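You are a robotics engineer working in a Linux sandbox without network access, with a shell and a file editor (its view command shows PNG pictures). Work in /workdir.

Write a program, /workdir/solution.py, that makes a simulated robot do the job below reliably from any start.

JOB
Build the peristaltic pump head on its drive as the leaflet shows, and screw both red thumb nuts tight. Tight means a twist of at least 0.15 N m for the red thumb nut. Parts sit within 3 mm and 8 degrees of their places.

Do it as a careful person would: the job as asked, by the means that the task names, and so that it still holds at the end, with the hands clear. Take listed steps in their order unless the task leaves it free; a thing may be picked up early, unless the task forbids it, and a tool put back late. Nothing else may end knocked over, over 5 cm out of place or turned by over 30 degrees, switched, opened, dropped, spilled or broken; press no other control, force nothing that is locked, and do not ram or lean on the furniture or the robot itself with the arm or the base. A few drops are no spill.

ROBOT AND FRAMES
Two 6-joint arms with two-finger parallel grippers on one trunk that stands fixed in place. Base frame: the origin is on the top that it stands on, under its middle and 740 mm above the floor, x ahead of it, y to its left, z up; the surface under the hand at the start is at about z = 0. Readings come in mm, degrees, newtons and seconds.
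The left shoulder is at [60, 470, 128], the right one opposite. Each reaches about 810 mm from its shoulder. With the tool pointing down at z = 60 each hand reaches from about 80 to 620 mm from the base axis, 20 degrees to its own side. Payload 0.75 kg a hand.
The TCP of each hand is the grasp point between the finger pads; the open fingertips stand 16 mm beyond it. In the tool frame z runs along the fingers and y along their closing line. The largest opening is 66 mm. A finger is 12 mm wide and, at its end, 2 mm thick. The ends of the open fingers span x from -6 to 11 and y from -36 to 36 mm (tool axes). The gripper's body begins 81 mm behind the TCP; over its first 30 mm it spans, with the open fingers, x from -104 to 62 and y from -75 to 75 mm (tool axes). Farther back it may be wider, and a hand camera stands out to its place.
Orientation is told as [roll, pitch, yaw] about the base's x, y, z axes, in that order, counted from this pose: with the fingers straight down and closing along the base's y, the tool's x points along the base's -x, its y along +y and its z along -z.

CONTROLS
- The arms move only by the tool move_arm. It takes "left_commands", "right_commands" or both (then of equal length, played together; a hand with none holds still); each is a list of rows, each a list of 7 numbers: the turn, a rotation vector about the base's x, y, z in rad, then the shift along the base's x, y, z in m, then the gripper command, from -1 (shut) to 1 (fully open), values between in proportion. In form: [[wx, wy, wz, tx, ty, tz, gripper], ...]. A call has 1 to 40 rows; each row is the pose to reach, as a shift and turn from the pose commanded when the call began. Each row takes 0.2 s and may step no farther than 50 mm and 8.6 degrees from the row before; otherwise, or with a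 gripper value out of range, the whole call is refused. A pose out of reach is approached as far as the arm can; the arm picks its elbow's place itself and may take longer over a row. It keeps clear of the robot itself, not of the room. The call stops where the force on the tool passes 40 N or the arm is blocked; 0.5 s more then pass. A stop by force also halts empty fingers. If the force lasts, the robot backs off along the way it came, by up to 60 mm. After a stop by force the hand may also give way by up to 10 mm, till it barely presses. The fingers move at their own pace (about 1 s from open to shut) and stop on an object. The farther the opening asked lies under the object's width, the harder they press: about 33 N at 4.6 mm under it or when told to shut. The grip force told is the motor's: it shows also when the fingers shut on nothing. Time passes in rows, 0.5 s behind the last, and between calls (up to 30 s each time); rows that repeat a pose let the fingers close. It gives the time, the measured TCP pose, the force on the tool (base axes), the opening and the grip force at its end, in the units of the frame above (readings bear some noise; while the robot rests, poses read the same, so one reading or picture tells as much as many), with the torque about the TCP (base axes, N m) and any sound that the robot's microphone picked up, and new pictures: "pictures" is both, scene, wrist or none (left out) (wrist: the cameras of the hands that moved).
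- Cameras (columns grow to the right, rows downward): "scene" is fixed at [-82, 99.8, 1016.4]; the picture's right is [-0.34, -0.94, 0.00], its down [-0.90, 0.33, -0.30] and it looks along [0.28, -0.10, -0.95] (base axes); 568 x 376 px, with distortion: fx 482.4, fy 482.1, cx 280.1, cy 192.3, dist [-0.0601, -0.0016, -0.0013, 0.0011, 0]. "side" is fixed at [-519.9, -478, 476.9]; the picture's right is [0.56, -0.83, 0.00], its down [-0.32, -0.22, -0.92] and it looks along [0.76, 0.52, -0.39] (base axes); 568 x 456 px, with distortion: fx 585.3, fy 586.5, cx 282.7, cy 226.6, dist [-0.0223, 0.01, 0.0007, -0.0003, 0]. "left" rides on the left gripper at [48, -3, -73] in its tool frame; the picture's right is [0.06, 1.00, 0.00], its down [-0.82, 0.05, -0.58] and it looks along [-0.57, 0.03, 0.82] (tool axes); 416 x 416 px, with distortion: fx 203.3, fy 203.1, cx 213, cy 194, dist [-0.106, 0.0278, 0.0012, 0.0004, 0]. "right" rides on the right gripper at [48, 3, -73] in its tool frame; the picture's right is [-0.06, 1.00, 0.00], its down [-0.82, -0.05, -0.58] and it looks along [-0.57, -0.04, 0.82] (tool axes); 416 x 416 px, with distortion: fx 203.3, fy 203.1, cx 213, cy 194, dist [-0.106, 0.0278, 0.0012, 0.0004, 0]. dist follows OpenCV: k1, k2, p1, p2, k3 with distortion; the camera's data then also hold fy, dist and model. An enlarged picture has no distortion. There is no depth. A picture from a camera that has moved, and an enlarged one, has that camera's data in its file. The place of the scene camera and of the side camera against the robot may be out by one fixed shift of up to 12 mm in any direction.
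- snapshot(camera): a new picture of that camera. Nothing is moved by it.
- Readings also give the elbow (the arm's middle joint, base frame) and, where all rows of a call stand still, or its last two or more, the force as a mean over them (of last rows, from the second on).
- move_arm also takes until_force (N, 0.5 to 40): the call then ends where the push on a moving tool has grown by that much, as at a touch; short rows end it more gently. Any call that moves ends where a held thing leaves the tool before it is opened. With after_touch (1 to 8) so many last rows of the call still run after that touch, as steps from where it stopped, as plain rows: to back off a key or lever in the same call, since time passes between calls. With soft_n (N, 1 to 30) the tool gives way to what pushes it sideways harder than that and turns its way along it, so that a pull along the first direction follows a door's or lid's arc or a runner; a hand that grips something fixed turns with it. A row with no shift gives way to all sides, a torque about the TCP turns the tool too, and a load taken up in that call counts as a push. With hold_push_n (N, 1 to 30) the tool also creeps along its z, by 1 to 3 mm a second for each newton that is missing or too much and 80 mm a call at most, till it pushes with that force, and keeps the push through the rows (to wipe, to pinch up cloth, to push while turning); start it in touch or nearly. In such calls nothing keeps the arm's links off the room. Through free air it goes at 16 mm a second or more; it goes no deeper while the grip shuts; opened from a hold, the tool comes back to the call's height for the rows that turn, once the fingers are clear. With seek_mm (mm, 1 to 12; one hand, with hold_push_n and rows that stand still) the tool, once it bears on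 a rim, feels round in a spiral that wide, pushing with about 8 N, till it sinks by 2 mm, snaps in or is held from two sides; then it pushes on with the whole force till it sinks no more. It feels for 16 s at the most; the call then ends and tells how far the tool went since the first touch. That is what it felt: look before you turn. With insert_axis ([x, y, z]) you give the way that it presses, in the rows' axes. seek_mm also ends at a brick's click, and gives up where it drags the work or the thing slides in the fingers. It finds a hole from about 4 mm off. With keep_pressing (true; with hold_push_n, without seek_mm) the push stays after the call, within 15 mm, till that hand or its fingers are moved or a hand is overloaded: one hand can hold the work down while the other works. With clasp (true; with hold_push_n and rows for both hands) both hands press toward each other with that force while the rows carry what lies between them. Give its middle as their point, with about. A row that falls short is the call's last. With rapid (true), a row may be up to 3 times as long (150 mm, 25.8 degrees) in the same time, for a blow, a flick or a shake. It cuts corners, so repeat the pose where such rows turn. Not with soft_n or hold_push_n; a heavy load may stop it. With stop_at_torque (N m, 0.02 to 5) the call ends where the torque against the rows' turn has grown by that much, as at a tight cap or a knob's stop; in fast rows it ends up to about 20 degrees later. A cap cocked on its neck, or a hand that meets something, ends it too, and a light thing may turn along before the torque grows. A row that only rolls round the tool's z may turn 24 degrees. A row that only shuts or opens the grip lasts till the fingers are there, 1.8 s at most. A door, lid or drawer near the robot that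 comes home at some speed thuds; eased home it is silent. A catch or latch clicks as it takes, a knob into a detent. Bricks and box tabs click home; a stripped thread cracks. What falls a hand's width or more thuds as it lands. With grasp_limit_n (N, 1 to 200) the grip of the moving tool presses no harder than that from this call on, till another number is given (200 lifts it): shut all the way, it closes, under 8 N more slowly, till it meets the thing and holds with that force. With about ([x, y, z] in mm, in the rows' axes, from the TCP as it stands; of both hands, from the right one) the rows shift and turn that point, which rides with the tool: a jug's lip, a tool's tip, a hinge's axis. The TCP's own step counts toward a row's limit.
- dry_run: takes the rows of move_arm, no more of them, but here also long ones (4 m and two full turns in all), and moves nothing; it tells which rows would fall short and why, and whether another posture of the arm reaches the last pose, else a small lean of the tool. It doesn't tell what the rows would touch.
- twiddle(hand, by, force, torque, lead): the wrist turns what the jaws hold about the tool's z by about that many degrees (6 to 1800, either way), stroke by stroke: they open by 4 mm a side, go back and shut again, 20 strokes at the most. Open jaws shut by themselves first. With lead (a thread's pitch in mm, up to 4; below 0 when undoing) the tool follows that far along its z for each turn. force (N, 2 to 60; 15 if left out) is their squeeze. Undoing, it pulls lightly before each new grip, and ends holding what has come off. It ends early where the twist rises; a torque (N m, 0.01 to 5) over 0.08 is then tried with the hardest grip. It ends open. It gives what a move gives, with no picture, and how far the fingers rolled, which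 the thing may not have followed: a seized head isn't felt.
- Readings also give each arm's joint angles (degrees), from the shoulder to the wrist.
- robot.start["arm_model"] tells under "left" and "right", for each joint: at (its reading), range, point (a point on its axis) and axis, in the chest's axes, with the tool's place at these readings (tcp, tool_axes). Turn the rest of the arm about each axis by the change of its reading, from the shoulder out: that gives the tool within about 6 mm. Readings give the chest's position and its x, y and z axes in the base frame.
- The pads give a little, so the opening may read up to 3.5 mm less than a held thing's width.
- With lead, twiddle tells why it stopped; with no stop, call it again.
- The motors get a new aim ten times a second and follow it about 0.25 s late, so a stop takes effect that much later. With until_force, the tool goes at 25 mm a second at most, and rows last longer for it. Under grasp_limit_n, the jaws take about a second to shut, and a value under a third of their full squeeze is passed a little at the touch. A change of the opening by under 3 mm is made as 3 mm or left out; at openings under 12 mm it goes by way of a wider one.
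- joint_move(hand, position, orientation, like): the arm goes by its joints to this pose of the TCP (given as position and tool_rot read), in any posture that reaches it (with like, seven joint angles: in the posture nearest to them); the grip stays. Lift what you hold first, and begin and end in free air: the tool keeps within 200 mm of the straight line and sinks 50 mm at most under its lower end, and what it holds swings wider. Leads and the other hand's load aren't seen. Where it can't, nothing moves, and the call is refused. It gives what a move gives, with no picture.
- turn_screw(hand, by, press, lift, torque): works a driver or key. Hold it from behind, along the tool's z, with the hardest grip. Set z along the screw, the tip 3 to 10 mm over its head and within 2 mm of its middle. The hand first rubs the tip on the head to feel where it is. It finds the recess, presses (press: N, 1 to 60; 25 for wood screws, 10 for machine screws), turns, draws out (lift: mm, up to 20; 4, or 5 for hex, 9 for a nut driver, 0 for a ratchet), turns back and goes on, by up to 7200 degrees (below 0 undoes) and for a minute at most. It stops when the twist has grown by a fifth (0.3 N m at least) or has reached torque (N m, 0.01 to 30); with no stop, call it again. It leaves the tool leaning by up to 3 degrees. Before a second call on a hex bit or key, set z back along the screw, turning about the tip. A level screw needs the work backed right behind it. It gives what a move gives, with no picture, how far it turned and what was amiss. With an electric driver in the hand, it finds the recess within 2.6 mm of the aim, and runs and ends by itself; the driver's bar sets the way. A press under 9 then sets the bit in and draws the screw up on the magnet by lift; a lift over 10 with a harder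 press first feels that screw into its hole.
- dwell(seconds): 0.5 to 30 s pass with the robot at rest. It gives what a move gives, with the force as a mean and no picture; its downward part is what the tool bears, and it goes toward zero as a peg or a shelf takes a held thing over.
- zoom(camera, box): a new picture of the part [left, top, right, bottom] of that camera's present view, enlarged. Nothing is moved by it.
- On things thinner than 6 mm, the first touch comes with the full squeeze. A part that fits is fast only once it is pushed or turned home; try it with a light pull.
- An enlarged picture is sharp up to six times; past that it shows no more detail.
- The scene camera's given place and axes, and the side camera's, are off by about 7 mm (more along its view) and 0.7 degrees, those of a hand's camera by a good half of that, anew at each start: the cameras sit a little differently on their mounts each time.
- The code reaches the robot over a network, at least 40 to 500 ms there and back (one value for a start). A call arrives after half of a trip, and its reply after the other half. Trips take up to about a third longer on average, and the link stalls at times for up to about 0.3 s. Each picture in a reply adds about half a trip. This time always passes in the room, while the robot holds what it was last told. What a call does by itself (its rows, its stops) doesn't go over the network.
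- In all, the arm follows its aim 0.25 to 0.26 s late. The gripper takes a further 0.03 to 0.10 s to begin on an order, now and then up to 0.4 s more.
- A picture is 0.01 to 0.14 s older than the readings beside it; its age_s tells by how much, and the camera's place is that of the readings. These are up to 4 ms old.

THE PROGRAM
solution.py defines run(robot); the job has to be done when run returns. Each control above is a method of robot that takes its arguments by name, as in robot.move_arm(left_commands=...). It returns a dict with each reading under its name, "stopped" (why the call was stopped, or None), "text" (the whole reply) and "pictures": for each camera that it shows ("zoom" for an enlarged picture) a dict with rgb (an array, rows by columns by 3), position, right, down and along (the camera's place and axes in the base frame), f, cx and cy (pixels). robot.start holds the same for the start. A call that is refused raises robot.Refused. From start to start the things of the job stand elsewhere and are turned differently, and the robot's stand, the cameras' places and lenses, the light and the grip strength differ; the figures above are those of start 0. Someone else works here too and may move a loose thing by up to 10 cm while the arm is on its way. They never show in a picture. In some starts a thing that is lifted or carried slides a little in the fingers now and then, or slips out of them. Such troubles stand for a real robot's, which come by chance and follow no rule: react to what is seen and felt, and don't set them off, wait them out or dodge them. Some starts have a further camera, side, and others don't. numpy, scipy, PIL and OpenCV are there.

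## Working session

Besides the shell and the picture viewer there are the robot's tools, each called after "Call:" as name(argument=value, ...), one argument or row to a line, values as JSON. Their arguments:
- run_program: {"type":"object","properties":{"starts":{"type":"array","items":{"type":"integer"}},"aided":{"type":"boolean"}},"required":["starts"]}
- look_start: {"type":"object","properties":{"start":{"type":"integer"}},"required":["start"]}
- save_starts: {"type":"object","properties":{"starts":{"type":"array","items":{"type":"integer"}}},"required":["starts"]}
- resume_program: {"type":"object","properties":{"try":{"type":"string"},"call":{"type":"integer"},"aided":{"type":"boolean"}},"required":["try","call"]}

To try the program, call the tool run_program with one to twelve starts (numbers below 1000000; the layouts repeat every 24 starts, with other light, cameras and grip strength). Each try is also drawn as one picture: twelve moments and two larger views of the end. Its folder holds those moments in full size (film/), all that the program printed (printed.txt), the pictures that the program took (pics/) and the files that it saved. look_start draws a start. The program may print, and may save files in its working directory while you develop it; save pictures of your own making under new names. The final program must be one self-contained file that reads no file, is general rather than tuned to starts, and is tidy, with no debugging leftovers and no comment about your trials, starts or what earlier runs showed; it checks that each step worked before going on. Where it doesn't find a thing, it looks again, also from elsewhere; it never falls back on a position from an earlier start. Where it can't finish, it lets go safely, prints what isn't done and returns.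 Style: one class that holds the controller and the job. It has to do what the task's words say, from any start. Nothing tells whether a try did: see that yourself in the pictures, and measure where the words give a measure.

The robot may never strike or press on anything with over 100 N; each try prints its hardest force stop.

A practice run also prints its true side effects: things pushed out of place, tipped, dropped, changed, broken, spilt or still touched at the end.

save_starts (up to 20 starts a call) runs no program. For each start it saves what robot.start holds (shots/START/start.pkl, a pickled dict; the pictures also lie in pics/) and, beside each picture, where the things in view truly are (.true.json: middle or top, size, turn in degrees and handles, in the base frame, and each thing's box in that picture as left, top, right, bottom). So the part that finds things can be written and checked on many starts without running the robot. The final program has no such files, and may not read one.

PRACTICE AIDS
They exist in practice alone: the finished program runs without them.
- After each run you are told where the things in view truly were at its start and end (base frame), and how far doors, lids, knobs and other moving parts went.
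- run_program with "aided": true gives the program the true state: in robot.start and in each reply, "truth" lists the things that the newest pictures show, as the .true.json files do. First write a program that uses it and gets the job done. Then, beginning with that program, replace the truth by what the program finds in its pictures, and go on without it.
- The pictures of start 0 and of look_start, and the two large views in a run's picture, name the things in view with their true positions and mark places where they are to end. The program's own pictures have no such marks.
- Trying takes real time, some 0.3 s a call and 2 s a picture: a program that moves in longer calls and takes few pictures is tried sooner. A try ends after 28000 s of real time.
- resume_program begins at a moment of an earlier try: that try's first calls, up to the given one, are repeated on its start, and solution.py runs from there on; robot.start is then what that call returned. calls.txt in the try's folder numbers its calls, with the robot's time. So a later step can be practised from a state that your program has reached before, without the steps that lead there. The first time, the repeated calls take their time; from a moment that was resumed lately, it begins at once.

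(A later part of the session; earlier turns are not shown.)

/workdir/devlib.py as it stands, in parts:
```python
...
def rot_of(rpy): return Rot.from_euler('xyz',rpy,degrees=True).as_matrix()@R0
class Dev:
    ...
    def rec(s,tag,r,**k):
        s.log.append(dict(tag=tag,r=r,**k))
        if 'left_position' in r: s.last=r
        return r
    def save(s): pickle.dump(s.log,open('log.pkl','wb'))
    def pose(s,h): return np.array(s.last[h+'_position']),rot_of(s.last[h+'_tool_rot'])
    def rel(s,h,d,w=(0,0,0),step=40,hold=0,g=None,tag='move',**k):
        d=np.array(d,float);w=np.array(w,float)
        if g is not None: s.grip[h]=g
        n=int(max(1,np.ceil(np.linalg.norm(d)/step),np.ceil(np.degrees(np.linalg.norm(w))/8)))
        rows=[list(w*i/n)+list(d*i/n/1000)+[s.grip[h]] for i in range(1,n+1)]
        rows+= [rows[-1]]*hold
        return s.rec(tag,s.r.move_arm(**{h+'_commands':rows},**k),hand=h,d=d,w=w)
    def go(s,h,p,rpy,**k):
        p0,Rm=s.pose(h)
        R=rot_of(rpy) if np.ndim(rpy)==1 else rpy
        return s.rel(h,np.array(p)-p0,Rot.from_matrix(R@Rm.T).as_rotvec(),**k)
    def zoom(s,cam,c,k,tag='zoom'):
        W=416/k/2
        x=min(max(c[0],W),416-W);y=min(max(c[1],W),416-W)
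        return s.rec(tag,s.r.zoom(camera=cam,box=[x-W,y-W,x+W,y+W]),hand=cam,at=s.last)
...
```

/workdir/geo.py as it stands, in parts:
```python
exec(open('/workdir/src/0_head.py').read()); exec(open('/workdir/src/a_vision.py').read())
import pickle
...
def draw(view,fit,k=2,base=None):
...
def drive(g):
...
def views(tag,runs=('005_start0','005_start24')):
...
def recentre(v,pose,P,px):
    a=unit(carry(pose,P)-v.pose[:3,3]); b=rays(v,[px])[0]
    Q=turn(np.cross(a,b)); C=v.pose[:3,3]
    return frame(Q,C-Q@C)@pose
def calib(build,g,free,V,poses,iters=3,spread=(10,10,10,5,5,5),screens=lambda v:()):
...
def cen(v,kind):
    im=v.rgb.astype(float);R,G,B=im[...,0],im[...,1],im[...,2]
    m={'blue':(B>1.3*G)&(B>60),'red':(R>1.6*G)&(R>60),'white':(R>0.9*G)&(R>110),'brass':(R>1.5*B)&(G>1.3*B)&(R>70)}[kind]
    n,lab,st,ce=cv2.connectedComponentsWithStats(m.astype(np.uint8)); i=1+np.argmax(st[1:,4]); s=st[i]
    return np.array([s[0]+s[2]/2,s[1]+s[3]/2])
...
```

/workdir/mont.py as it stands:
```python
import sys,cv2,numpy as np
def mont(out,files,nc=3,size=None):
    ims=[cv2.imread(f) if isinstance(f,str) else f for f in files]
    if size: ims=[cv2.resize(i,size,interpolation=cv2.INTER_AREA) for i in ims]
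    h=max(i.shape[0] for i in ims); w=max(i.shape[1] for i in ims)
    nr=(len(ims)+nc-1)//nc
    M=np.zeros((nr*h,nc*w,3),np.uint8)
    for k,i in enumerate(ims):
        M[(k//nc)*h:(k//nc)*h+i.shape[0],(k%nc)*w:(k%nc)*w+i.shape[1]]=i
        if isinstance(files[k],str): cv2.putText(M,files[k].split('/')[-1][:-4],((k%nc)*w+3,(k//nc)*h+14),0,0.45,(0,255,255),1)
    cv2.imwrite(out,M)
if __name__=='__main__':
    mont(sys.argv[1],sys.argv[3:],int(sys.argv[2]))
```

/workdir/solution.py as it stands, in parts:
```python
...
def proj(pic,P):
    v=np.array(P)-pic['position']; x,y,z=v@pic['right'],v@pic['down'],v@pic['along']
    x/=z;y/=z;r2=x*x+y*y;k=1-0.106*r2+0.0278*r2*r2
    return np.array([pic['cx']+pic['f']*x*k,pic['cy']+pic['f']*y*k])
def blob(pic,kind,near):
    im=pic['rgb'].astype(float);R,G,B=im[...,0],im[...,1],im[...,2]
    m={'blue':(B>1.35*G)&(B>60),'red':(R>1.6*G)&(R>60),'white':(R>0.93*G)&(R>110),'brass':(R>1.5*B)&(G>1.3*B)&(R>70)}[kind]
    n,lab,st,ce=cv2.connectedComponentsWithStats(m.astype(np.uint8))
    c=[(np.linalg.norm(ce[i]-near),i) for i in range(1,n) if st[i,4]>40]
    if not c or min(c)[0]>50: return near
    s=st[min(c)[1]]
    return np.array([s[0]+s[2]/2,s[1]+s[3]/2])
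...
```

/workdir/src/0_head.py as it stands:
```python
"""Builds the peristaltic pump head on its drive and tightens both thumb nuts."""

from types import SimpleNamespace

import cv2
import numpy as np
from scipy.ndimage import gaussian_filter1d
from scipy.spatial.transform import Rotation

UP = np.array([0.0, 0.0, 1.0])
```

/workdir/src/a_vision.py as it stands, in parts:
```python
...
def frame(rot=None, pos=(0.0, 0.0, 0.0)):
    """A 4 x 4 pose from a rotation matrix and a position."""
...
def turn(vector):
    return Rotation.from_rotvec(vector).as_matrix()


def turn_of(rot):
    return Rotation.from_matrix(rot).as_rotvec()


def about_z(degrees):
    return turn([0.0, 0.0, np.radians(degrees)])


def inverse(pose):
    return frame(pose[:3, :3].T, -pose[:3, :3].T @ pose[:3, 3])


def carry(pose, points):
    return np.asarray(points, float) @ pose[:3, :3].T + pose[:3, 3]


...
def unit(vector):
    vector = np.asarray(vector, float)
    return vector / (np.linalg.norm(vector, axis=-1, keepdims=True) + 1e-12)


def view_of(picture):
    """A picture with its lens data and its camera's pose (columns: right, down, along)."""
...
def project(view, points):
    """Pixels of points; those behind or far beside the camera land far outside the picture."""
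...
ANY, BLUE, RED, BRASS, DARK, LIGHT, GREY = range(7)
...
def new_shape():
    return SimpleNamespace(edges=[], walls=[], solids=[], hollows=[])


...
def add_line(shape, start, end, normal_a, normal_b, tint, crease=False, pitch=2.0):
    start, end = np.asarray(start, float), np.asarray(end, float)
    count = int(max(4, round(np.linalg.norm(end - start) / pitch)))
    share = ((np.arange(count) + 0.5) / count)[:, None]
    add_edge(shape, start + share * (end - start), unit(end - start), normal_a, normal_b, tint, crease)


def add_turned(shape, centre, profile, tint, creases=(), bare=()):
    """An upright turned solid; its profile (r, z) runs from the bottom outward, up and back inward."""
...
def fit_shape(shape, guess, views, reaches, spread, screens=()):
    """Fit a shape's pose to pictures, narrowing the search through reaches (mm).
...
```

View /workdir/pics/a.png

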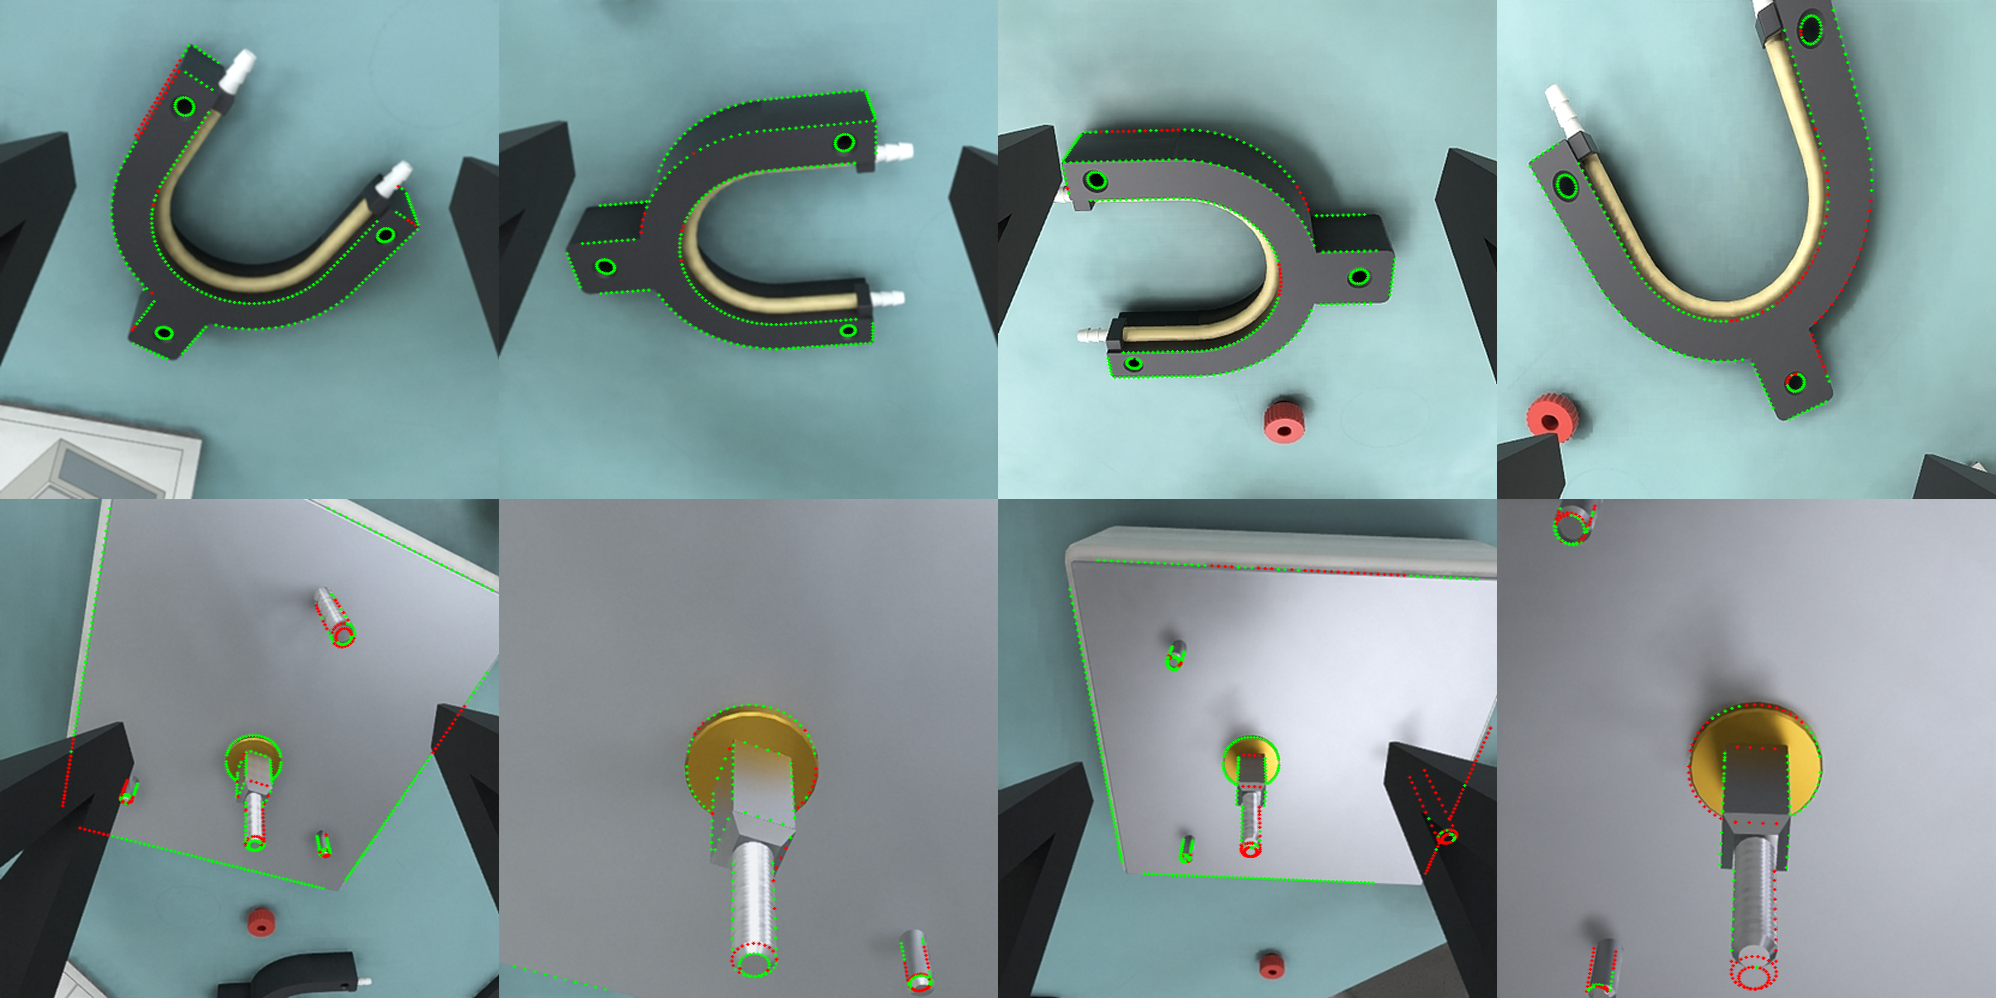

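```bash
cd /workdir; export OMP_NUM_THREADS=1; cat > g4.py <<'E'
from geo import *
g=dict(z=62,x=66,y0=-58,y1=86,cr=11,ch=2,cc=.5,sq=5,sz=23,r=2.95,top=51,pc=1,sy=64,stop=41,dx=42,dy=-26,dr=2.5,dtop=12,dc=.8)
V=views('zoom_drive')
def flat(g):
    s=drive(g); s.edges=s.edges[:7]; s.walls=[]; return s
poses=[]
for vs in V:
    v=vs[0]; best=None
    for dy in (-2,0,2):
      for tx in (-1,0,1):
        p=recentre(v,frame(turn(np.radians([-3.2+tx,-2.3,1.5+dy]))@about_z(133),(193,29,0)),[0,0,64],cen(v,'brass'))
        f=fit_shape(flat(g),p,vs,[3,2,2,1.5,1,1,.5],np.array([4,4,4,2,2,2.]))
        if best is None or f.share>best.share: best=f
    poses.append(best.pose)
g,fits=calib(flat,g,'cr ch cc y0 y1'.split(),V,poses,3); poses=[f.pose for f in fits]
for f,vs in zip(fits,V): print(vs[0].run,f.pose[:3,3],np.degrees(turn_of(f.pose[:3,:3]@about_z(-133))),f.error)
ims=[]
# vertical sections through the features, facing the camera
for i in (4,5,6):
  for (x,y) in ((0,0),(0,64),(-42,-26),(42,-26)):
    p=poses[i]; v=V[i][1] if (x,y)==(0,0) else V[i][0]
    eye=carry(inverse(p),v.pose[:3,3]); side=unit(np.cross(UP,eye-[x,y,0])); k=8
    S,Z=np.meshgrid(np.arange(-10,10,1/k),np.arange(60,-6,-1/k))
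    u=project(v,carry(p,np.array([x,y,62])+S[...,None]*side+Z[...,None]*UP)).astype(np.float32)
    im=cv2.remap(v.rgb[...,::-1],u[...,0],u[...,1],cv2.INTER_CUBIC)
    for z in range(0,60,2): cv2.line(im,(0,int((60-z)*k)),(25 if z%10==0 else 10,int((60-z)*k)),(0,0,255),1)
    ims.append(im)
mont('pics/a.png',ims,12)
E
time python3 g4.py
```

```text
{'cr': 10.81, 'ch': 2.55, 'cc': -0.05, 'y0': -57.99, 'y1': 86.08} [0.83 0.83 0.77 0.95 0.81 0.82 0.78 0.91]
{'cr': 10.62, 'ch': 2.0, 'cc': 0.45, 'y0': -58.29, 'y1': 85.9} [0.66 0.66 0.57 0.48 0.66 0.66 0.59 0.56]
{'cr': 10.71, 'ch': 2.53, 'cc': -0.08, 'y0': -58.11, 'y1': 86.03} [0.83 0.8  0.79 0.75 0.83 0.8  0.83 0.78]
005_start0 [191.73  28.93   1.07] [-3.43 -1.63  1.71] [0.22 0.14 0.15 0.15 0.18 0.12]
005_start0 [190.76  27.35  -2.24] [-3.77 -1.98  1.73] [0.17 0.24 0.19 0.2  0.17 0.15]
005_start0 [192.55  24.68   0.1 ] [-4.41 -3.35  1.1 ] [0.2  0.39 0.31 0.31 0.19 0.11]
005_start0 [192.66  29.24   0.65] [-1.04 -2.52  1.72] [0.32 0.32 0.28 0.31 0.3  0.14]
005_start24 [193.72  28.84   0.93] [-3.91 -1.55  2.02] [0.22 0.14 0.16 0.15 0.17 0.12]
005_start24 [192.85  30.81  -2.37] [-4.   -2.37  1.93] [0.19 0.25 0.21 0.21 0.18 0.15]
005_start24 [190.73  30.38  -1.21] [-3.86 -3.63  1.69] [0.23 0.26 0.25 0.21 0.2  0.12]
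005_start24 [194.13  31.68   0.18] [-1.19 -2.82  1.82] [0.31 0.33 0.29 0.32 0.29 0.13]
real	0m12.555s
user	0m12.437s
sys	0m0.120s
```

View /workdir/pics/a.png

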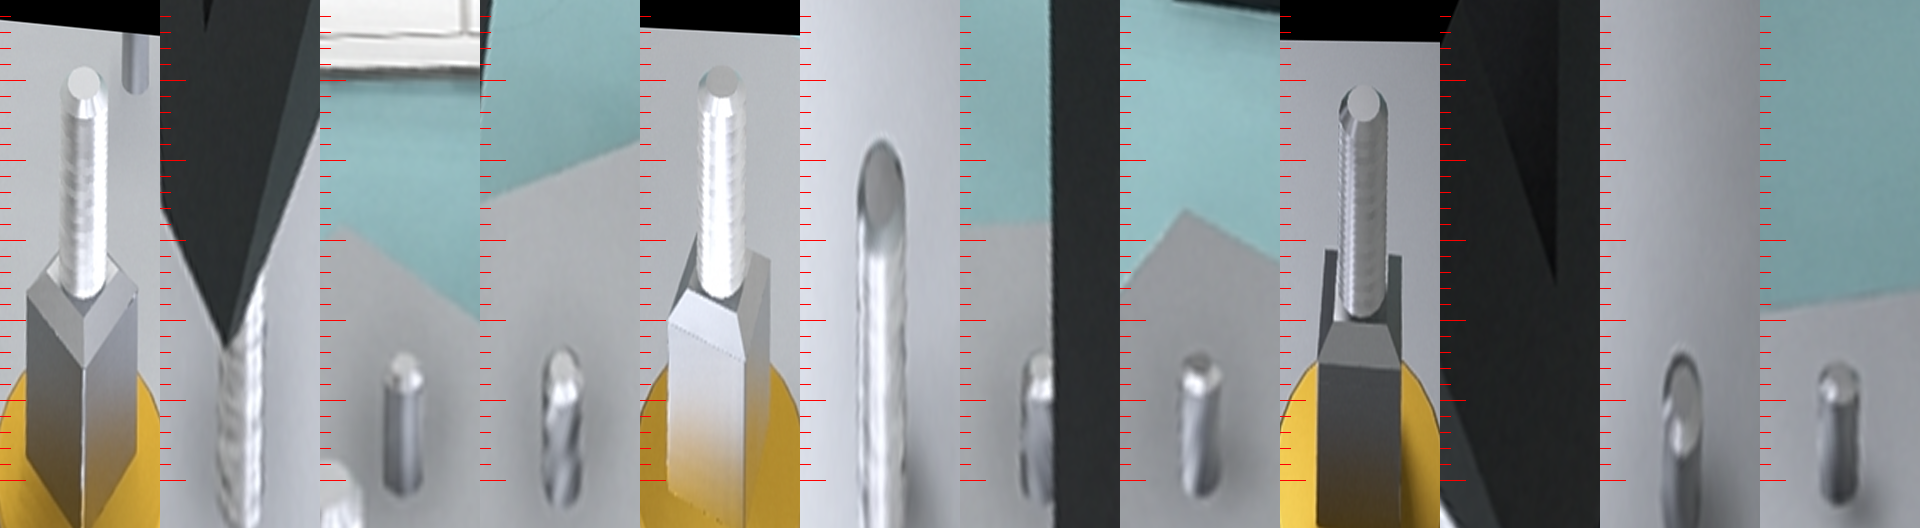

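```bash
cd /workdir; export OMP_NUM_THREADS=1; cat >> geo.py <<'E'
def drive(g):
    s=new_shape(); z=g['z']
    x,y0,y1,th=g['x'],g['y0'],g['y1'],g['th']
    for a,b,n in (((x,-50),(x,78),(1,0,0)),((-x,-50),(-x,78),(-1,0,0)),((-60,y0),(60,y0),(0,-1,0)),((-60,y1),(60,y1),(0,1,0))):
        add_line(s,(*a,z),(*b,z),UP,n,ANY,False)
        add_line(s,(*a,z-th),(*b,z-th),UP,n,ANY,True)
    s.solids.append(('box',-x,x,y0,y1,0,z))
    cr,cz,cc=g['cr'],z+g['ch'],g['cc']
    add_turned(s,(0,0),[(0,z),(cr,z),(cr,cz-cc),(cr-cc,cz),(0,cz)],BRASS)
    a=g['sq']; sz=z+g['sz']; b=g['sq2']; tz=z+g['tz']
    s.solids.append(('box',-a,a,-a,a,cz,sz)); s.solids.append(('box',-b,b,-b,b,sz,tz))
    for k in range(4):
        Q=about_z(90*k); sl=unit([tz-sz,0,a-b])
        add_line(s,Q@[a,a,cz+1],Q@[a,a,cz+19],Q@[1,0,0],Q@[0,1,0],ANY,True)
        add_line(s,Q@[a,-4,sz],Q@[a,4,sz],Q@[1,0,0],Q@sl,ANY,True)
        add_line(s,Q@[b,-3,tz],Q@[b,3,tz],UP,Q@sl,ANY,True)
        add_line(s,Q@[a,-4,cz],Q@[a,4,cz],Q@[1,0,0],unit(Q@[1,0,1]),ANY,True)
    def pin(c,r,foot,top,cr,ch): add_turned(s,c,[(0,foot),(r,foot),(r,top-ch),(r-cr,top),(0,top)],ANY,creases=(3,),bare=(1,))
    pin((0,0),g['r'],tz,z+g['top'],g['pc'],g['pch'])
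    pin((0,g['sy']),g['r'],z,z+g['stop'],g['pc'],g['pch'])
    for sg in (-1,1): pin((sg*g['dx'],g['dy']),g['dr'],z,z+g['dtop'],g['dc'],g['dc'])
    return s
E
cat > g4.py <<'E'
from geo import *
g=dict(z=66,x=66,y0=-58,y1=86,th=1,cr=10.8,ch=2.5,cc=.4,sq=5,sz=23.5,sq2=3.3,tz=26.5,r=2.95,top=50,pc=1,pch=1.2,sy=64,stop=38,dx=42,dy=-26,dr=2.5,dtop=14,dc=.8)
V=views('zoom_drive')
poses=[]
for vs in V:
    v=vs[0]; best=None
    for dy in (-1,1):
      for tx in (-1,0,1):
        p=recentre(v,frame(turn(np.radians([-3.2+tx,-2.3,1.5+dy]))@about_z(133),(193,29,-4)),[0,0,68],cen(v,'brass'))
        f=fit_shape(drive(g),p,vs,[3,2,2,1.5,1,1,.5,.3],np.array([4,4,4,2,2,2.]))
        if best is None or f.share>best.share: best=f
    poses.append(best.pose)
for k in range(2):
  g,fits=calib(drive,g,'x y0 y1 th cr ch sq sz sq2 tz r top pc pch stop dr dtop'.split(),V,poses,2); poses=[fit_shape(drive(g),f.pose,vs,[2,1,.5],np.array([4,4,4,2,2,2.])).pose for f,vs in zip(fits,V)]
for f,vs in zip(fits,V): print(vs[0].run,f.pose[:3,3],np.degrees(turn_of(f.pose[:3,:3]@about_z(-133))),f.error)
ims=[draw(V[i][j],fits[i],1.5) for i,j in ((1,0),(6,0),(6,1))]
mont('pics/a.png',ims,3)
E
time python3 g4.py
```

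```text
{'x': 66.04, 'y0': -58.06, 'y1': 85.98, 'th': -1.39, 'cr': 10.65, 'ch': 3.39, 'sq': 4.95, 'sz': 23.46, 'sq2': 3.14, 'tz': 26.34, 'r': 2.91, 'top': 49.75, 'pc': 0.91, 'pch': 1.27, 'stop': 36.89, 'dr': 2.32, 'dtop': 14.0} [0.77 0.76 0.73 0.82 0.75 0.74 0.75 0.79]
{'x': 66.02, 'y0': -58.05, 'y1': 85.97, 'th': -1.21, 'cr': 10.67, 'ch': 3.4, 'sq': 4.95, 'sz': 23.46, 'sq2': 3.14, 'tz': 26.34, 'r': 2.91, 'top': 49.78, 'pc': 0.91, 'pch': 1.26, 'stop': 36.89, 'dr': 2.31, 'dtop': 13.99} [0.7  0.69 0.67 0.87 0.69 0.67 0.68 0.84]
{'x': 66.02, 'y0': -58.05, 'y1': 85.97, 'th': -1.2, 'cr': 10.67, 'ch': 3.4, 'sq': 4.95, 'sz': 23.46, 'sq2': 3.14, 'tz': 26.34, 'r': 2.91, 'top': 49.78, 'pc': 0.91, 'pch': 1.26, 'stop': 36.89, 'dr': 2.31, 'dtop': 13.99} [0.72 0.71 0.66 0.87 0.71 0.7  0.67 0.84]
{'x': 66.02, 'y0': -58.05, 'y1': 85.97, 'th': -1.2, 'cr': 10.67, 'ch': 3.4, 'sq': 4.95, 'sz': 23.46, 'sq2': 3.14, 'tz': 26.34, 'r': 2.91, 'top': 49.78, 'pc': 0.91, 'pch': 1.26, 'stop': 36.89, 'dr': 2.31, 'dtop': 13.99} [0.72 0.72 0.68 0.87 0.71 0.7  0.67 0.84]
005_start0 [192.1   29.07  -3.09] [-3.09 -1.74  1.79] [0.11 0.1  0.09 0.07 0.07 0.08]
005_start0 [190.67  27.17  -6.17] [-3.7  -1.74  1.62] [0.12 0.12 0.11 0.08 0.08 0.06]
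005_start0 [190.76  25.84  -6.64] [-3.63 -2.13  1.57] [0.13 0.13 0.13 0.08 0.08 0.06]
005_start0 [191.92  26.88  -1.07] [-3.14 -1.93  1.1 ] [0.1  0.1  0.15 0.06 0.06 0.09]
005_start24 [194.17  28.96  -3.23] [-3.5  -1.73  1.99] [0.11 0.1  0.09 0.07 0.07 0.08]
005_start24 [192.94  30.81  -6.43] [-3.88 -2.25  1.95] [0.12 0.11 0.11 0.07 0.08 0.06]
005_start24 [190.86  30.43  -6.03] [-3.6  -3.34  1.77] [0.16 0.18 0.17 0.11 0.11 0.07]
005_start24 [193.53  29.39  -1.38] [-3.16 -2.38  1.15] [0.1  0.1  0.16 0.07 0.06 0.09]
real	0m21.019s
user	0m20.895s
sys	0m0.120s
```

View /workdir/pics/a.png

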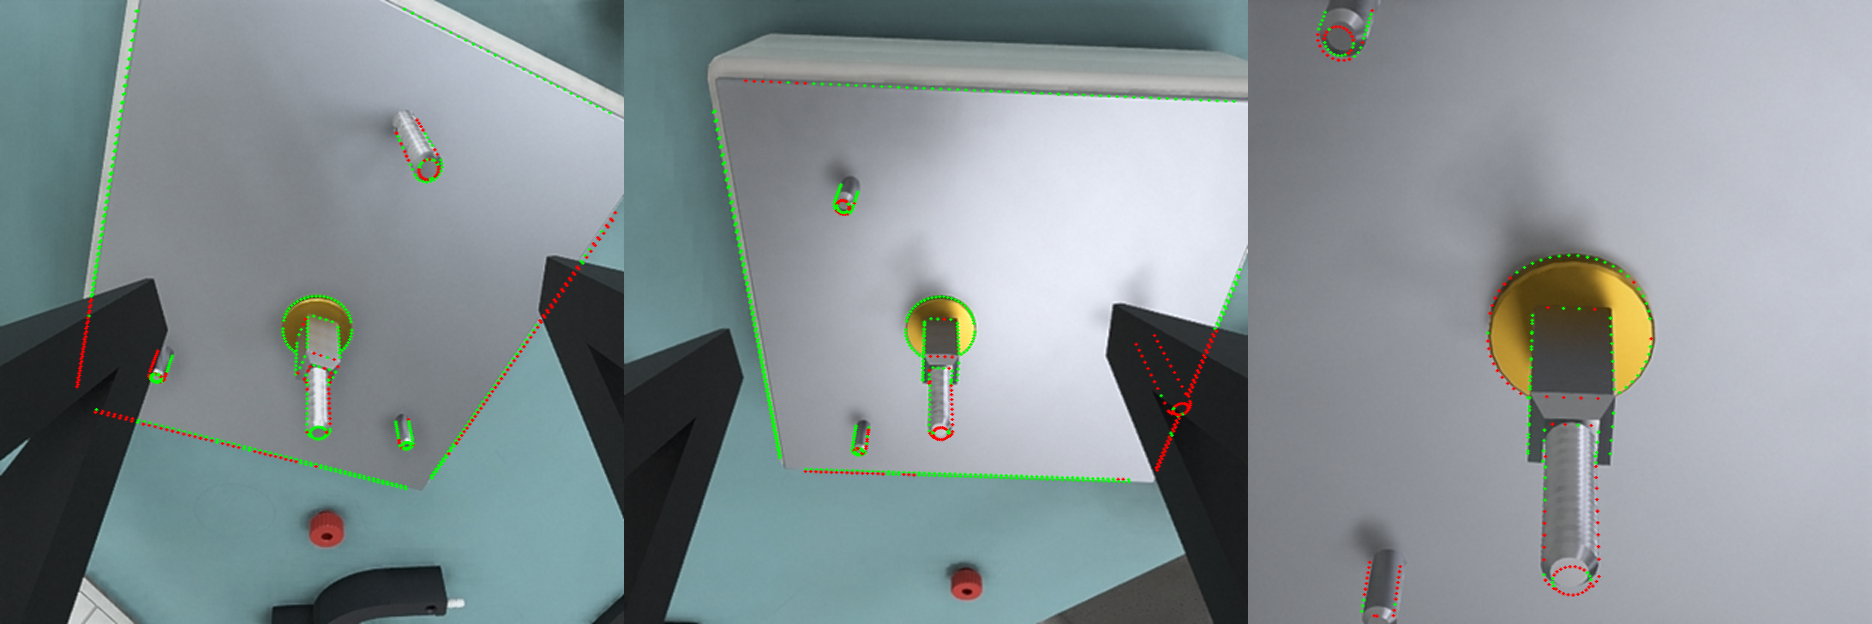

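```bash
cd /workdir; export OMP_NUM_THREADS=1; sed -i 's/add_line(s,(\*a,z),(\*b,z),UP,n,ANY,False)/add_line(s,(*a,z),(*b,z),UP,n,ANY,True)/' geo.py; sed -i 's/^g=dict.*/g=dict(z=67,x=66,y0=-58,y1=86,th=2.2,cr=11,ch=2.2,cc=.4,sq=5,sz=22.3,sq2=3.1,tz=25.1,r=2.95,top=48.6,pc=1,pch=1.2,sy=64,stop=35.7,dx=42,dy=-26,dr=2.5,dtop=12.8,dc=.8)/' g4.py; cat >> g4.py <<'E'
v=V[6][0]
c=cv2.resize(v.rgb[20:110,40:150,::-1],None,fx=6,fy=6,interpolation=cv2.INTER_CUBIC)
c2=cv2.resize(V[5][0].rgb[0:90,300:410,::-1],None,fx=6,fy=6,interpolation=cv2.INTER_CUBIC)
mont('pics/a.png',ims[1:]+[c,c2],4)
E
time python3 g4.py
```

```text
{'x': 66.14, 'y0': -58.52, 'y1': 85.88, 'th': 1.09, 'cr': 10.76, 'ch': 2.97, 'sq': 4.95, 'sz': 22.77, 'sq2': 3.13, 'tz': 25.61, 'r': 2.93, 'top': 48.87, 'pc': 0.91, 'pch': 1.29, 'stop': 35.03, 'dr': 2.36, 'dtop': 13.24} [0.77 0.73 0.69 0.81 0.75 0.72 0.67 0.8 ]
{'x': 66.21, 'y0': -58.33, 'y1': 86.04, 'th': 1.37, 'cr': 10.7, 'ch': 3.23, 'sq': 4.96, 'sz': 23.15, 'sq2': 3.13, 'tz': 25.93, 'r': 2.91, 'top': 49.37, 'pc': 0.91, 'pch': 1.15, 'stop': 35.47, 'dr': 2.34, 'dtop': 13.53} [0.77 0.76 0.75 0.87 0.77 0.75 0.72 0.84]
{'x': 66.25, 'y0': -58.42, 'y1': 86.03, 'th': 0.18, 'cr': 10.7, 'ch': 3.29, 'sq': 4.95, 'sz': 23.14, 'sq2': 3.14, 'tz': 26.0, 'r': 2.92, 'top': 49.33, 'pc': 0.92, 'pch': 1.22, 'stop': 35.44, 'dr': 2.31, 'dtop': 13.89} [0.8  0.77 0.71 0.87 0.78 0.77 0.67 0.84]
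{'x': 66.23, 'y0': -58.38, 'y1': 86.06, 'th': 0.02, 'cr': 10.66, 'ch': 3.4, 'sq': 4.94, 'sz': 23.2, 'sq2': 3.14, 'tz': 26.02, 'r': 2.92, 'top': 49.47, 'pc': 0.91, 'pch': 1.29, 'stop': 35.59, 'dr': 2.29, 'dtop': 13.97} [0.81 0.78 0.74 0.88 0.8  0.77 0.74 0.87]
005_start0 [191.86  28.81  -4.08] [-3.2  -1.42  1.77] [0.1  0.08 0.07 0.06 0.06 0.07]
005_start0 [190.47  26.94  -7.05] [-3.9  -1.58  1.5 ] [0.1  0.1  0.09 0.07 0.07 0.06]
005_start0 [191.89  25.44  -6.54] [-3.73 -2.64  1.37] [0.12 0.12 0.12 0.08 0.08 0.07]
005_start0 [191.89  26.66  -2.01] [-3.26 -1.89  1.01] [0.09 0.1  0.14 0.06 0.06 0.08]
005_start24 [193.92  28.74  -4.23] [-3.58 -1.4   2.02] [0.1  0.08 0.08 0.06 0.07 0.07]
005_start24 [192.64  30.52  -7.26] [-4.1  -2.02  1.77] [0.11 0.1  0.09 0.07 0.07 0.06]
005_start24 [190.45  30.23  -7.04] [-3.54 -2.87  1.62] [0.12 0.12 0.13 0.07 0.08 0.06]
005_start24 [193.38  29.12  -2.16] [-3.3  -2.27  1.08] [0.1  0.11 0.15 0.07 0.06 0.08]
real	0m30.633s
user	0m30.490s
sys	0m0.140s
```

View /workdir/pics/a.png

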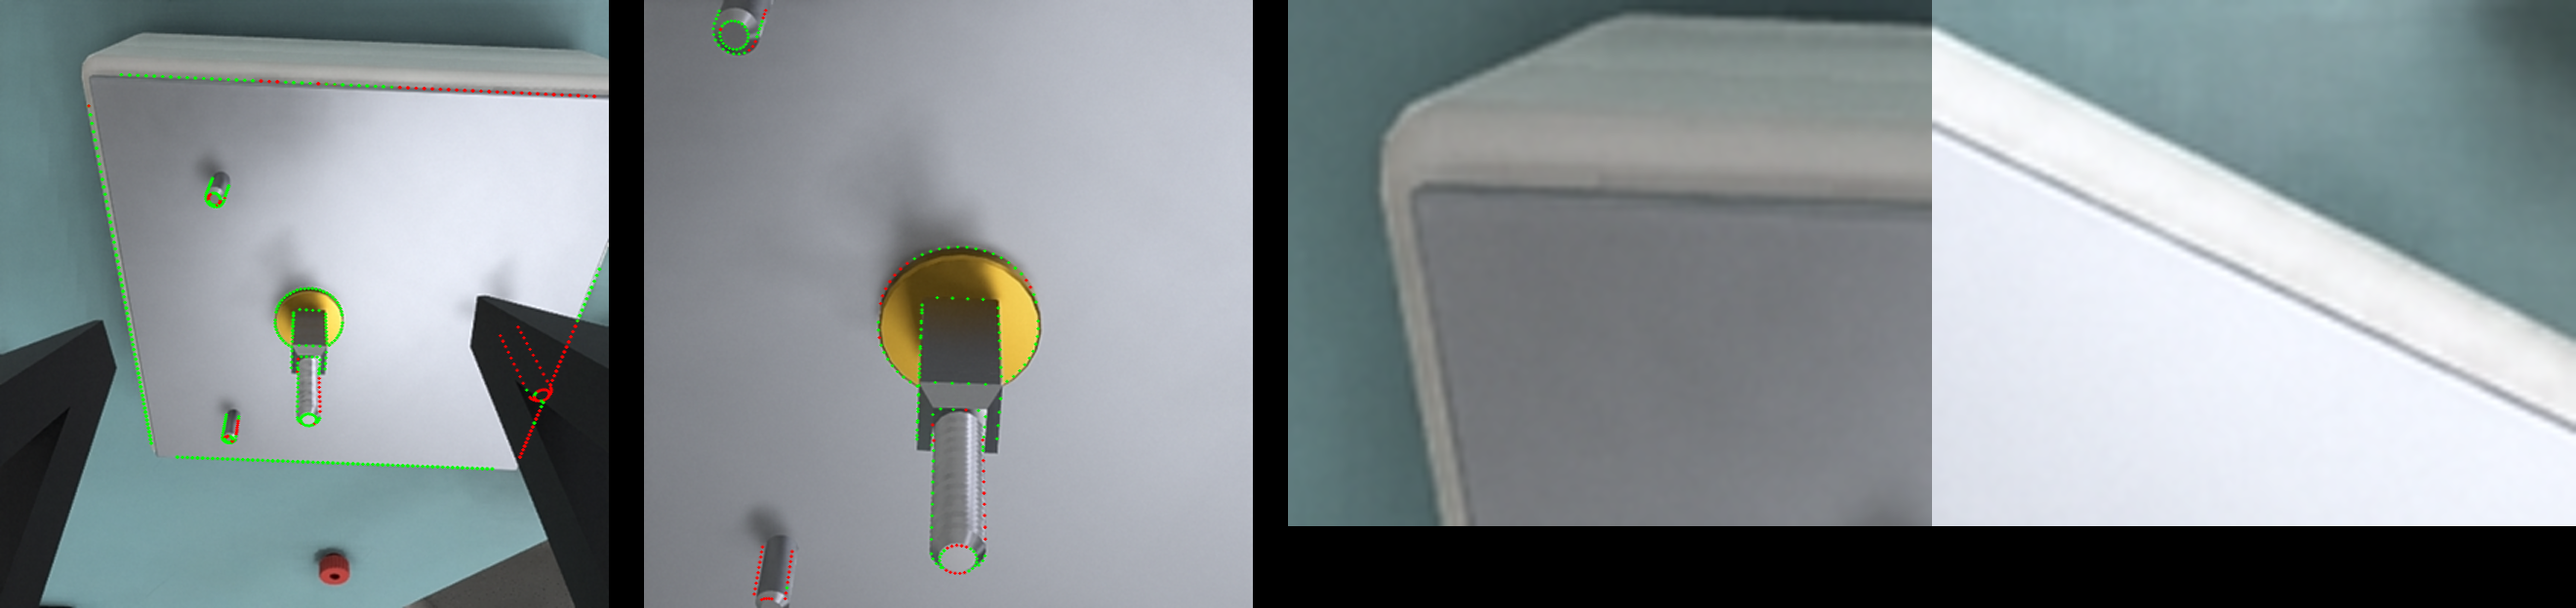

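```bash
cd /workdir; export OMP_NUM_THREADS=1
cat > kin.py <<'E'
from geo import *
R0=np.diag([-1.,1.,-1.])
def tool(r,h): return frame(Rotation.from_euler('xyz',r[h+'_tool_rot'],degrees=True).as_matrix()@R0,r[h+'_position'])
class Kin:
    def __init__(s,start,h):
        m=start['arm_model'][h]; k=[0,1,3,4,5,6]
        s.at=np.radians(m['at'])[k]; s.pt=np.array(m['point'])[k]+[0,0,128]; s.ax=unit(np.array(m['axis'])[k])
        A=np.array(m['tool_axes']).T; u,_,v=np.linalg.svd(A); s.T=frame(u@v,np.array(m['tcp'])+[0,0,128])
    def fk(s,q):
        G=np.eye(4); P=[];A=[]
        for p,a,d in zip(s.pt,s.ax,q-s.at):
            P.append(carry(G,p));A.append(G[:3,:3]@a); Q=turn(a*d); G=G@frame(Q,p-Q@p)
        T=G@s.T; P=np.array(P);A=np.array(A)
        s.P=P;s.A=A
        return T,np.vstack([np.cross(A,T[:3,3]-P).T,A.T])
    def ik(s,T,q):
        for i in range(8):
            X,J=s.fk(q); q=q+np.linalg.solve(J,np.r_[T[:3,3]-X[:3,3],turn_of(T[:3,:3]@X[:3,:3].T)])
        return q
def joints(r,h): return np.radians(r[h+'_joint angles'])[[0,1,3,4,5,6]]
E
cat > g5.py <<'E'
from kin import *
for run in ('004_start24','004_start0'):
    L=pickle.load(open(f'runs/{run}/log.pkl','rb')); st=L[0]['r']; K=Kin(st,'right'); C=tool(st,'right')
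    rows=[]
    for e in L[1:]:
        if e.get('hand')!='right' or 'd' not in e: continue
        C=frame(turn(e['w'])@C[:3,:3],C[:3,3]+e['d']); r=e['r']
        if e['tag']!='fric': 
            if not rows: print('fk check',K.fk(joints(r,'right'))[0][:3,3],r['right_position'])
            continue
        q=K.ik(tool(r,'right'),joints(r,'right')); qc=K.ik(C,q); _,J=K.fk(q)
        tau=J.T@np.r_[np.array(r['right_ft_force'])/1000,r['right_moment']]
        rows.append(np.r_[np.degrees(q),np.degrees(qc-q),tau])
    A=np.array(rows)
    for j in range(6):
        c=np.polyfit(A[:,6+j],A[:,12+j],1); print(run,j,'slope Nm/deg',c,'res',np.std(A[:,12+j]-np.polyval(c,A[:,6+j])).round(3),'range e',A[:,6+j].min().round(2),A[:,6+j].max().round(2),'tau',A[:,12+j].min().round(2),A[:,12+j].max().round(2))
    if run=='004_start24':
        for a in A[34:68]: print(a[[0,1,2,4]]-A[34,[0,1,2,4]],a[[6,7,8,10]],a[[12,13,14,16]])
E
python3 g5.py
```

```text
fk check [204.67 -62.54 230.79] [204.9, -62.6, 230.9]
004_start24 0 slope Nm/deg [-0.33 -0.06] res 0.231 range e -0.44 0.22 tau -0.64 0.46
004_start24 1 slope Nm/deg [0.45 0.2 ] res 0.754 range e -1.82 0.7 tau -1.32 1.35
004_start24 2 slope Nm/deg [-3.76  0.7 ] res 0.965 range e -0.7 1.04 tau -3.04 2.95
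004_start24 3 slope Nm/deg [-0.03  0.02] res 0.107 range e 0.41 0.57 tau -0.28 0.21
004_start24 4 slope Nm/deg [3.41 0.85] res 0.628 range e -0.63 0.41 tau -1.99 1.79
004_start24 5 slope Nm/deg [-0.03 -0.  ] res 0.022 range e -0.49 0.27 tau -0.05 0.08
[0. 0. 0. 0.] [-0.26  0.48 -0.35  0.13] [-0.06  0.78  2.47  1.45]
[-0.01  0.14 -0.19  0.05] [-0.21  0.54 -0.46  0.18] [0.01 0.92 2.79 1.63]
[ 0.04  0.4  -0.57  0.26] [-0.22  0.49 -0.39  0.07] [0.17 0.73 2.64 1.63]
[ 0.    0.67 -0.87  0.29] [-0.13  0.43 -0.4   0.14] [-0.56  0.54  2.5   1.64]
[ 0.03  0.77 -0.95  0.28] [-0.11  0.54 -0.62  0.25] [0.19 0.68 2.78 1.79]
[ 0.04  0.94 -1.33  0.49] [-0.09  0.58 -0.55  0.13] [0.34 0.68 2.48 1.56]
[ 0.12  1.23 -1.74  0.48] [-0.12  0.5  -0.45  0.24] [-0.12  1.08  2.88  1.62]
[ 0.15  1.38 -1.96  0.55] [-0.11  0.57 -0.55  0.28] [-0.32  1.08  2.71  1.5 ]
[ 0.16  1.4  -2.02  0.58] [-0.16  0.33 -0.18  0.14] [-0.34  0.35  1.43  0.88]
[ 0.17  1.4  -2.01  0.58] [-0.21  0.13  0.12  0.05] [-0.11 -0.5  -0.54 -0.18]
[ 0.12  1.4  -1.97  0.57] [-0.21 -0.08  0.39 -0.05] [ 0.19 -1.1  -1.72 -0.81]
[ 0.14  1.4  -1.46  0.56] [-0.27 -0.3   0.19 -0.14] [ 0.28 -1.14 -1.83 -0.77]
[ 0.14  1.38 -1.36  0.49] [-0.31 -0.48  0.4  -0.16] [ 0.37 -0.54 -1.33 -0.67]
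[ 0.08  1.43 -0.94  0.46] [-0.3  -0.74  0.28 -0.23] [ 0.06 -0.94 -2.05 -1.02]
[ 0.09  1.48 -0.97  0.54] [-0.35 -1.    0.62 -0.4 ] [ 0.06 -0.74 -1.94 -1.03]
[ 0.06  1.41 -0.82  0.45] [-0.37 -1.15  0.77 -0.41] [ 0.24 -0.5  -1.98 -1.24]
[ 0.01  1.37 -0.51  0.4 ] [-0.36 -1.31  0.76 -0.46] [ 0.28 -0.51 -2.02 -1.27]
[-0.05  1.36 -0.2   0.32] [-0.35 -1.5   0.75 -0.47] [ 0.28 -0.55 -2.47 -1.57]
[-0.04  1.39 -0.2   0.39] [-0.4  -1.73  1.04 -0.63] [-0.24 -0.34 -2.28 -1.55]
[-0.05  1.27  0.46  0.17] [-0.43 -1.82  0.68 -0.5 ] [ 0.33 -0.72 -3.04 -1.91]
[-0.14  0.96  1.    0.04] [-0.39 -1.71  0.44 -0.46] [ 0.12 -0.58 -2.86 -1.83]
[-0.27  0.83  1.15  0.01] [-0.31 -1.79  0.58 -0.52] [ 0.01 -0.1  -2.71 -1.99]
[-0.27  0.81  1.16  0.02] [-0.26 -1.56  0.28 -0.44] [ 0.34  0.63 -0.47 -0.72]
[-0.29  0.74  1.22 -0.06] [-0.2  -1.29 -0.07 -0.27] [-0.13  0.4  -0.58 -0.65]
[-0.27  0.81  1.04  0.04] [-0.17 -1.15 -0.2  -0.29] [0.27 1.34 1.64 0.59]
[-0.25  0.78  0.77  0.03] [-0.15 -0.93 -0.22 -0.18] [-0.05  1.19  1.8   0.78]
[-0.14  0.68  0.64 -0.06] [-0.21 -0.62 -0.38  0.  ] [-0.2   1.09  1.79  0.75]
[-0.11  0.74  0.36  0.03] [-0.19 -0.47 -0.41  0.  ] [0.07 0.8  1.68 0.86]
[-0.1   0.73  0.07  0.02] [-0.16 -0.25 -0.42  0.11] [-0.32  0.63  1.72  0.94]
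[-0.14  0.78 -0.34  0.18] [-0.08 -0.1  -0.32  0.04] [0.12 1.35 2.48 1.11]
[-0.15  0.71 -0.25  0.08] [-0.02  0.18 -0.7   0.25] [-0.02  0.79  1.71  0.89]
[-0.08  0.75 -0.63  0.2 ] [-0.05  0.35 -0.63  0.22] [-0.06  1.3   2.49  1.16]
[-0.02  0.79 -1.18  0.48] [-0.07  0.52 -0.4   0.05] [-0.64  0.86  2.66  1.56]
[ 0.01  0.83 -1.21  0.47] [-0.05  0.7  -0.68  0.15] [0.14 0.61 2.38 1.53]
fk check [199.09 -66.19 230.27] [198.9, -66.3, 230.5]
004_start0 0 slope Nm/deg [-0.97 -0.18] res 0.228 range e -0.45 0.01 tau -0.71 0.59
004_start0 1 slope Nm/deg [0.47 0.14] res 0.761 range e -1.65 0.85 tau -1.4 1.32
004_start0 2 slope Nm/deg [-4.17 -1.26] res 0.878 range e -1.16 0.27 tau -2.69 2.88
004_start0 3 slope Nm/deg [-0.04  0.02] res 0.121 range e 0.22 0.32 tau -0.31 0.28
004_start0 4 slope Nm/deg [ 2.96 -0.06] res 0.788 range e -0.25 0.6 tau -1.98 1.72
004_start0 5 slope Nm/deg [-0.07 -0.01] res 0.022 range e -0.42 0.11 tau -0.07 0.05
```

```bash
cd /workdir; python3 - <<'E'
s=open('exp.py').read()
head=s[:s.index('def run')]
kin=open('kin.py').read().replace('from geo import *','').replace('R0=np.diag([-1.,1.,-1.])','')
open('devextra.py','w').write(open('src/0_head.py').read()+open('src/a_vision.py').read()+head+kin)
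E
cat > exp.py <<'E'
def run(robot):
    D=Dev(robot)
    T={}
    for t in robot.start['truth']: T.setdefault(t['name'],[]).append(t)
    D.go('left',[200,330,290],[0,0,0]); D.go('right',[200,-330,290],[0,0,0])
    for h in ('left','right'):
        for g in (1,0.2,-0.35,-1):
            D.rel(h,[0,0,0],g=g,hold=5,pictures='wrist',tag='fwide'); D.zoom(h,(213,205),2.2,tag='finger')
        D.rel(h,[0,0,0],g=1,hold=5)
    if 'side' in robot.start['pictures']:
        sv=view_of(robot.start['pictures']['side'])
        for dy in (0,90):
            p=np.array([150,-170,170.]); a=np.degrees(np.arctan2(*(p-sv.pose[:3,3])[[1,0]]))
            D.go('right',p,[0,0,a+dy]); u=project(sv,p+[0,0,25])
            for W in (45,110):
                try: D.rec('sidefinger',robot.zoom(camera='side',box=[max(0,u[0]-W),max(0,u[1]-W*.8-(W-45)*.5),u[0]+W,u[1]+W*.8-(W-45)*.5]),at=D.last)
                except robot.Refused as e: print(e)
        D.go('right',[200,-330,290],[0,0,0])
    def views(h,c,kind,dist,k,yaws,name):
        c=np.array(c,float); sg=1 if h=='right' else -1
        b=np.degrees(np.arctan2(c[1]+470*sg,c[0]-60))
        if np.hypot(c[1]+470*sg,c[0]-60)>560: return
        for dy,ang in yaws:
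            yaw=b+dy*sg
            R=rot_of([0,0,yaw]); a=np.radians(ang)
            cam=c+dist*(np.array([0,0,1])*np.cos(a)+R[:,0]*np.sin(a))
            p=cam-R@np.array([48,0,-73])
            if np.hypot(p[0],p[1])<110: continue
            if D.pose(h)[0][2]<170 and np.linalg.norm(D.pose(h)[0]-p)>150: D.rel(h,[0,0,80])
            D.go(h,p+[0,0,20],[0,0,yaw]); r=D.go(h,p,[0,0,yaw],pictures='wrist',tag='view_'+name)
            pic=r['pictures'][h]; u=proj(pic,c)
            if kind: u=blob(pic,kind,u)
            for kk in k: D.zoom(h,u,kk,tag='zoom_'+name)
        D.rel(h,[0,0,210-D.pose(h)[0][2]])
    d=T['pump drive'][0]; sh=np.array(d['centre'])+about_z(d['yaw'])@[0,-14,12]
    ys=[(-65,30),(0,30),(65,30)]
    for h,sg in (('left',1),('right',-1)):
        views(h,sh,'brass',215,[2.2,5],ys,'drive')
        for name,kind,dist,k in (('rotor','blue',190,[4]),('rotor plate','blue',190,[4.5]),('tube cassette',None,220,[2.2])):
            c=T[name][0]['centre']
            if c[1]*sg>-130: views(h,c,kind,dist,k,ys,name.split()[-1])
        D.go(h,[200,330*sg,290],[0,0,0])
    c=np.array(T['rotor plate'][0]['centre']); h='right' if c[1]<0 else 'left'
    D.go(h,c+[-30,0,120],[0,0,0]); r=D.go(h,c+[-30,0,55],[0,0,0],pictures='wrist'); r=D.go(h,c+[-30,0,55],[0,0,0],pictures='wrist')
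    u=blob(r['pictures'][h],'blue',proj(r['pictures'][h],c))
    K=Kin(robot.start,h); q=joints(D.last,h)
    for j,st in enumerate((.06,.2,.12,.12,.1,.12)):
        for i,sg in enumerate([1]*12+[-1]*24+[1]*12):
            A,_=K.fk(q); q=q.copy(); q[j]+=np.radians(sg*st); B,_=K.fk(q)
            D.rel(h,B[:3,3]-A[:3,3],turn_of(B[:3,:3]@A[:3,:3].T),tag='joint%d'%j)
            if i%6==5: D.zoom(h,u,3,tag='jz%d'%j)
    D.save()
E
cat devlib.py devextra.py exp.py > solution.py
```

```text
(no output)
```

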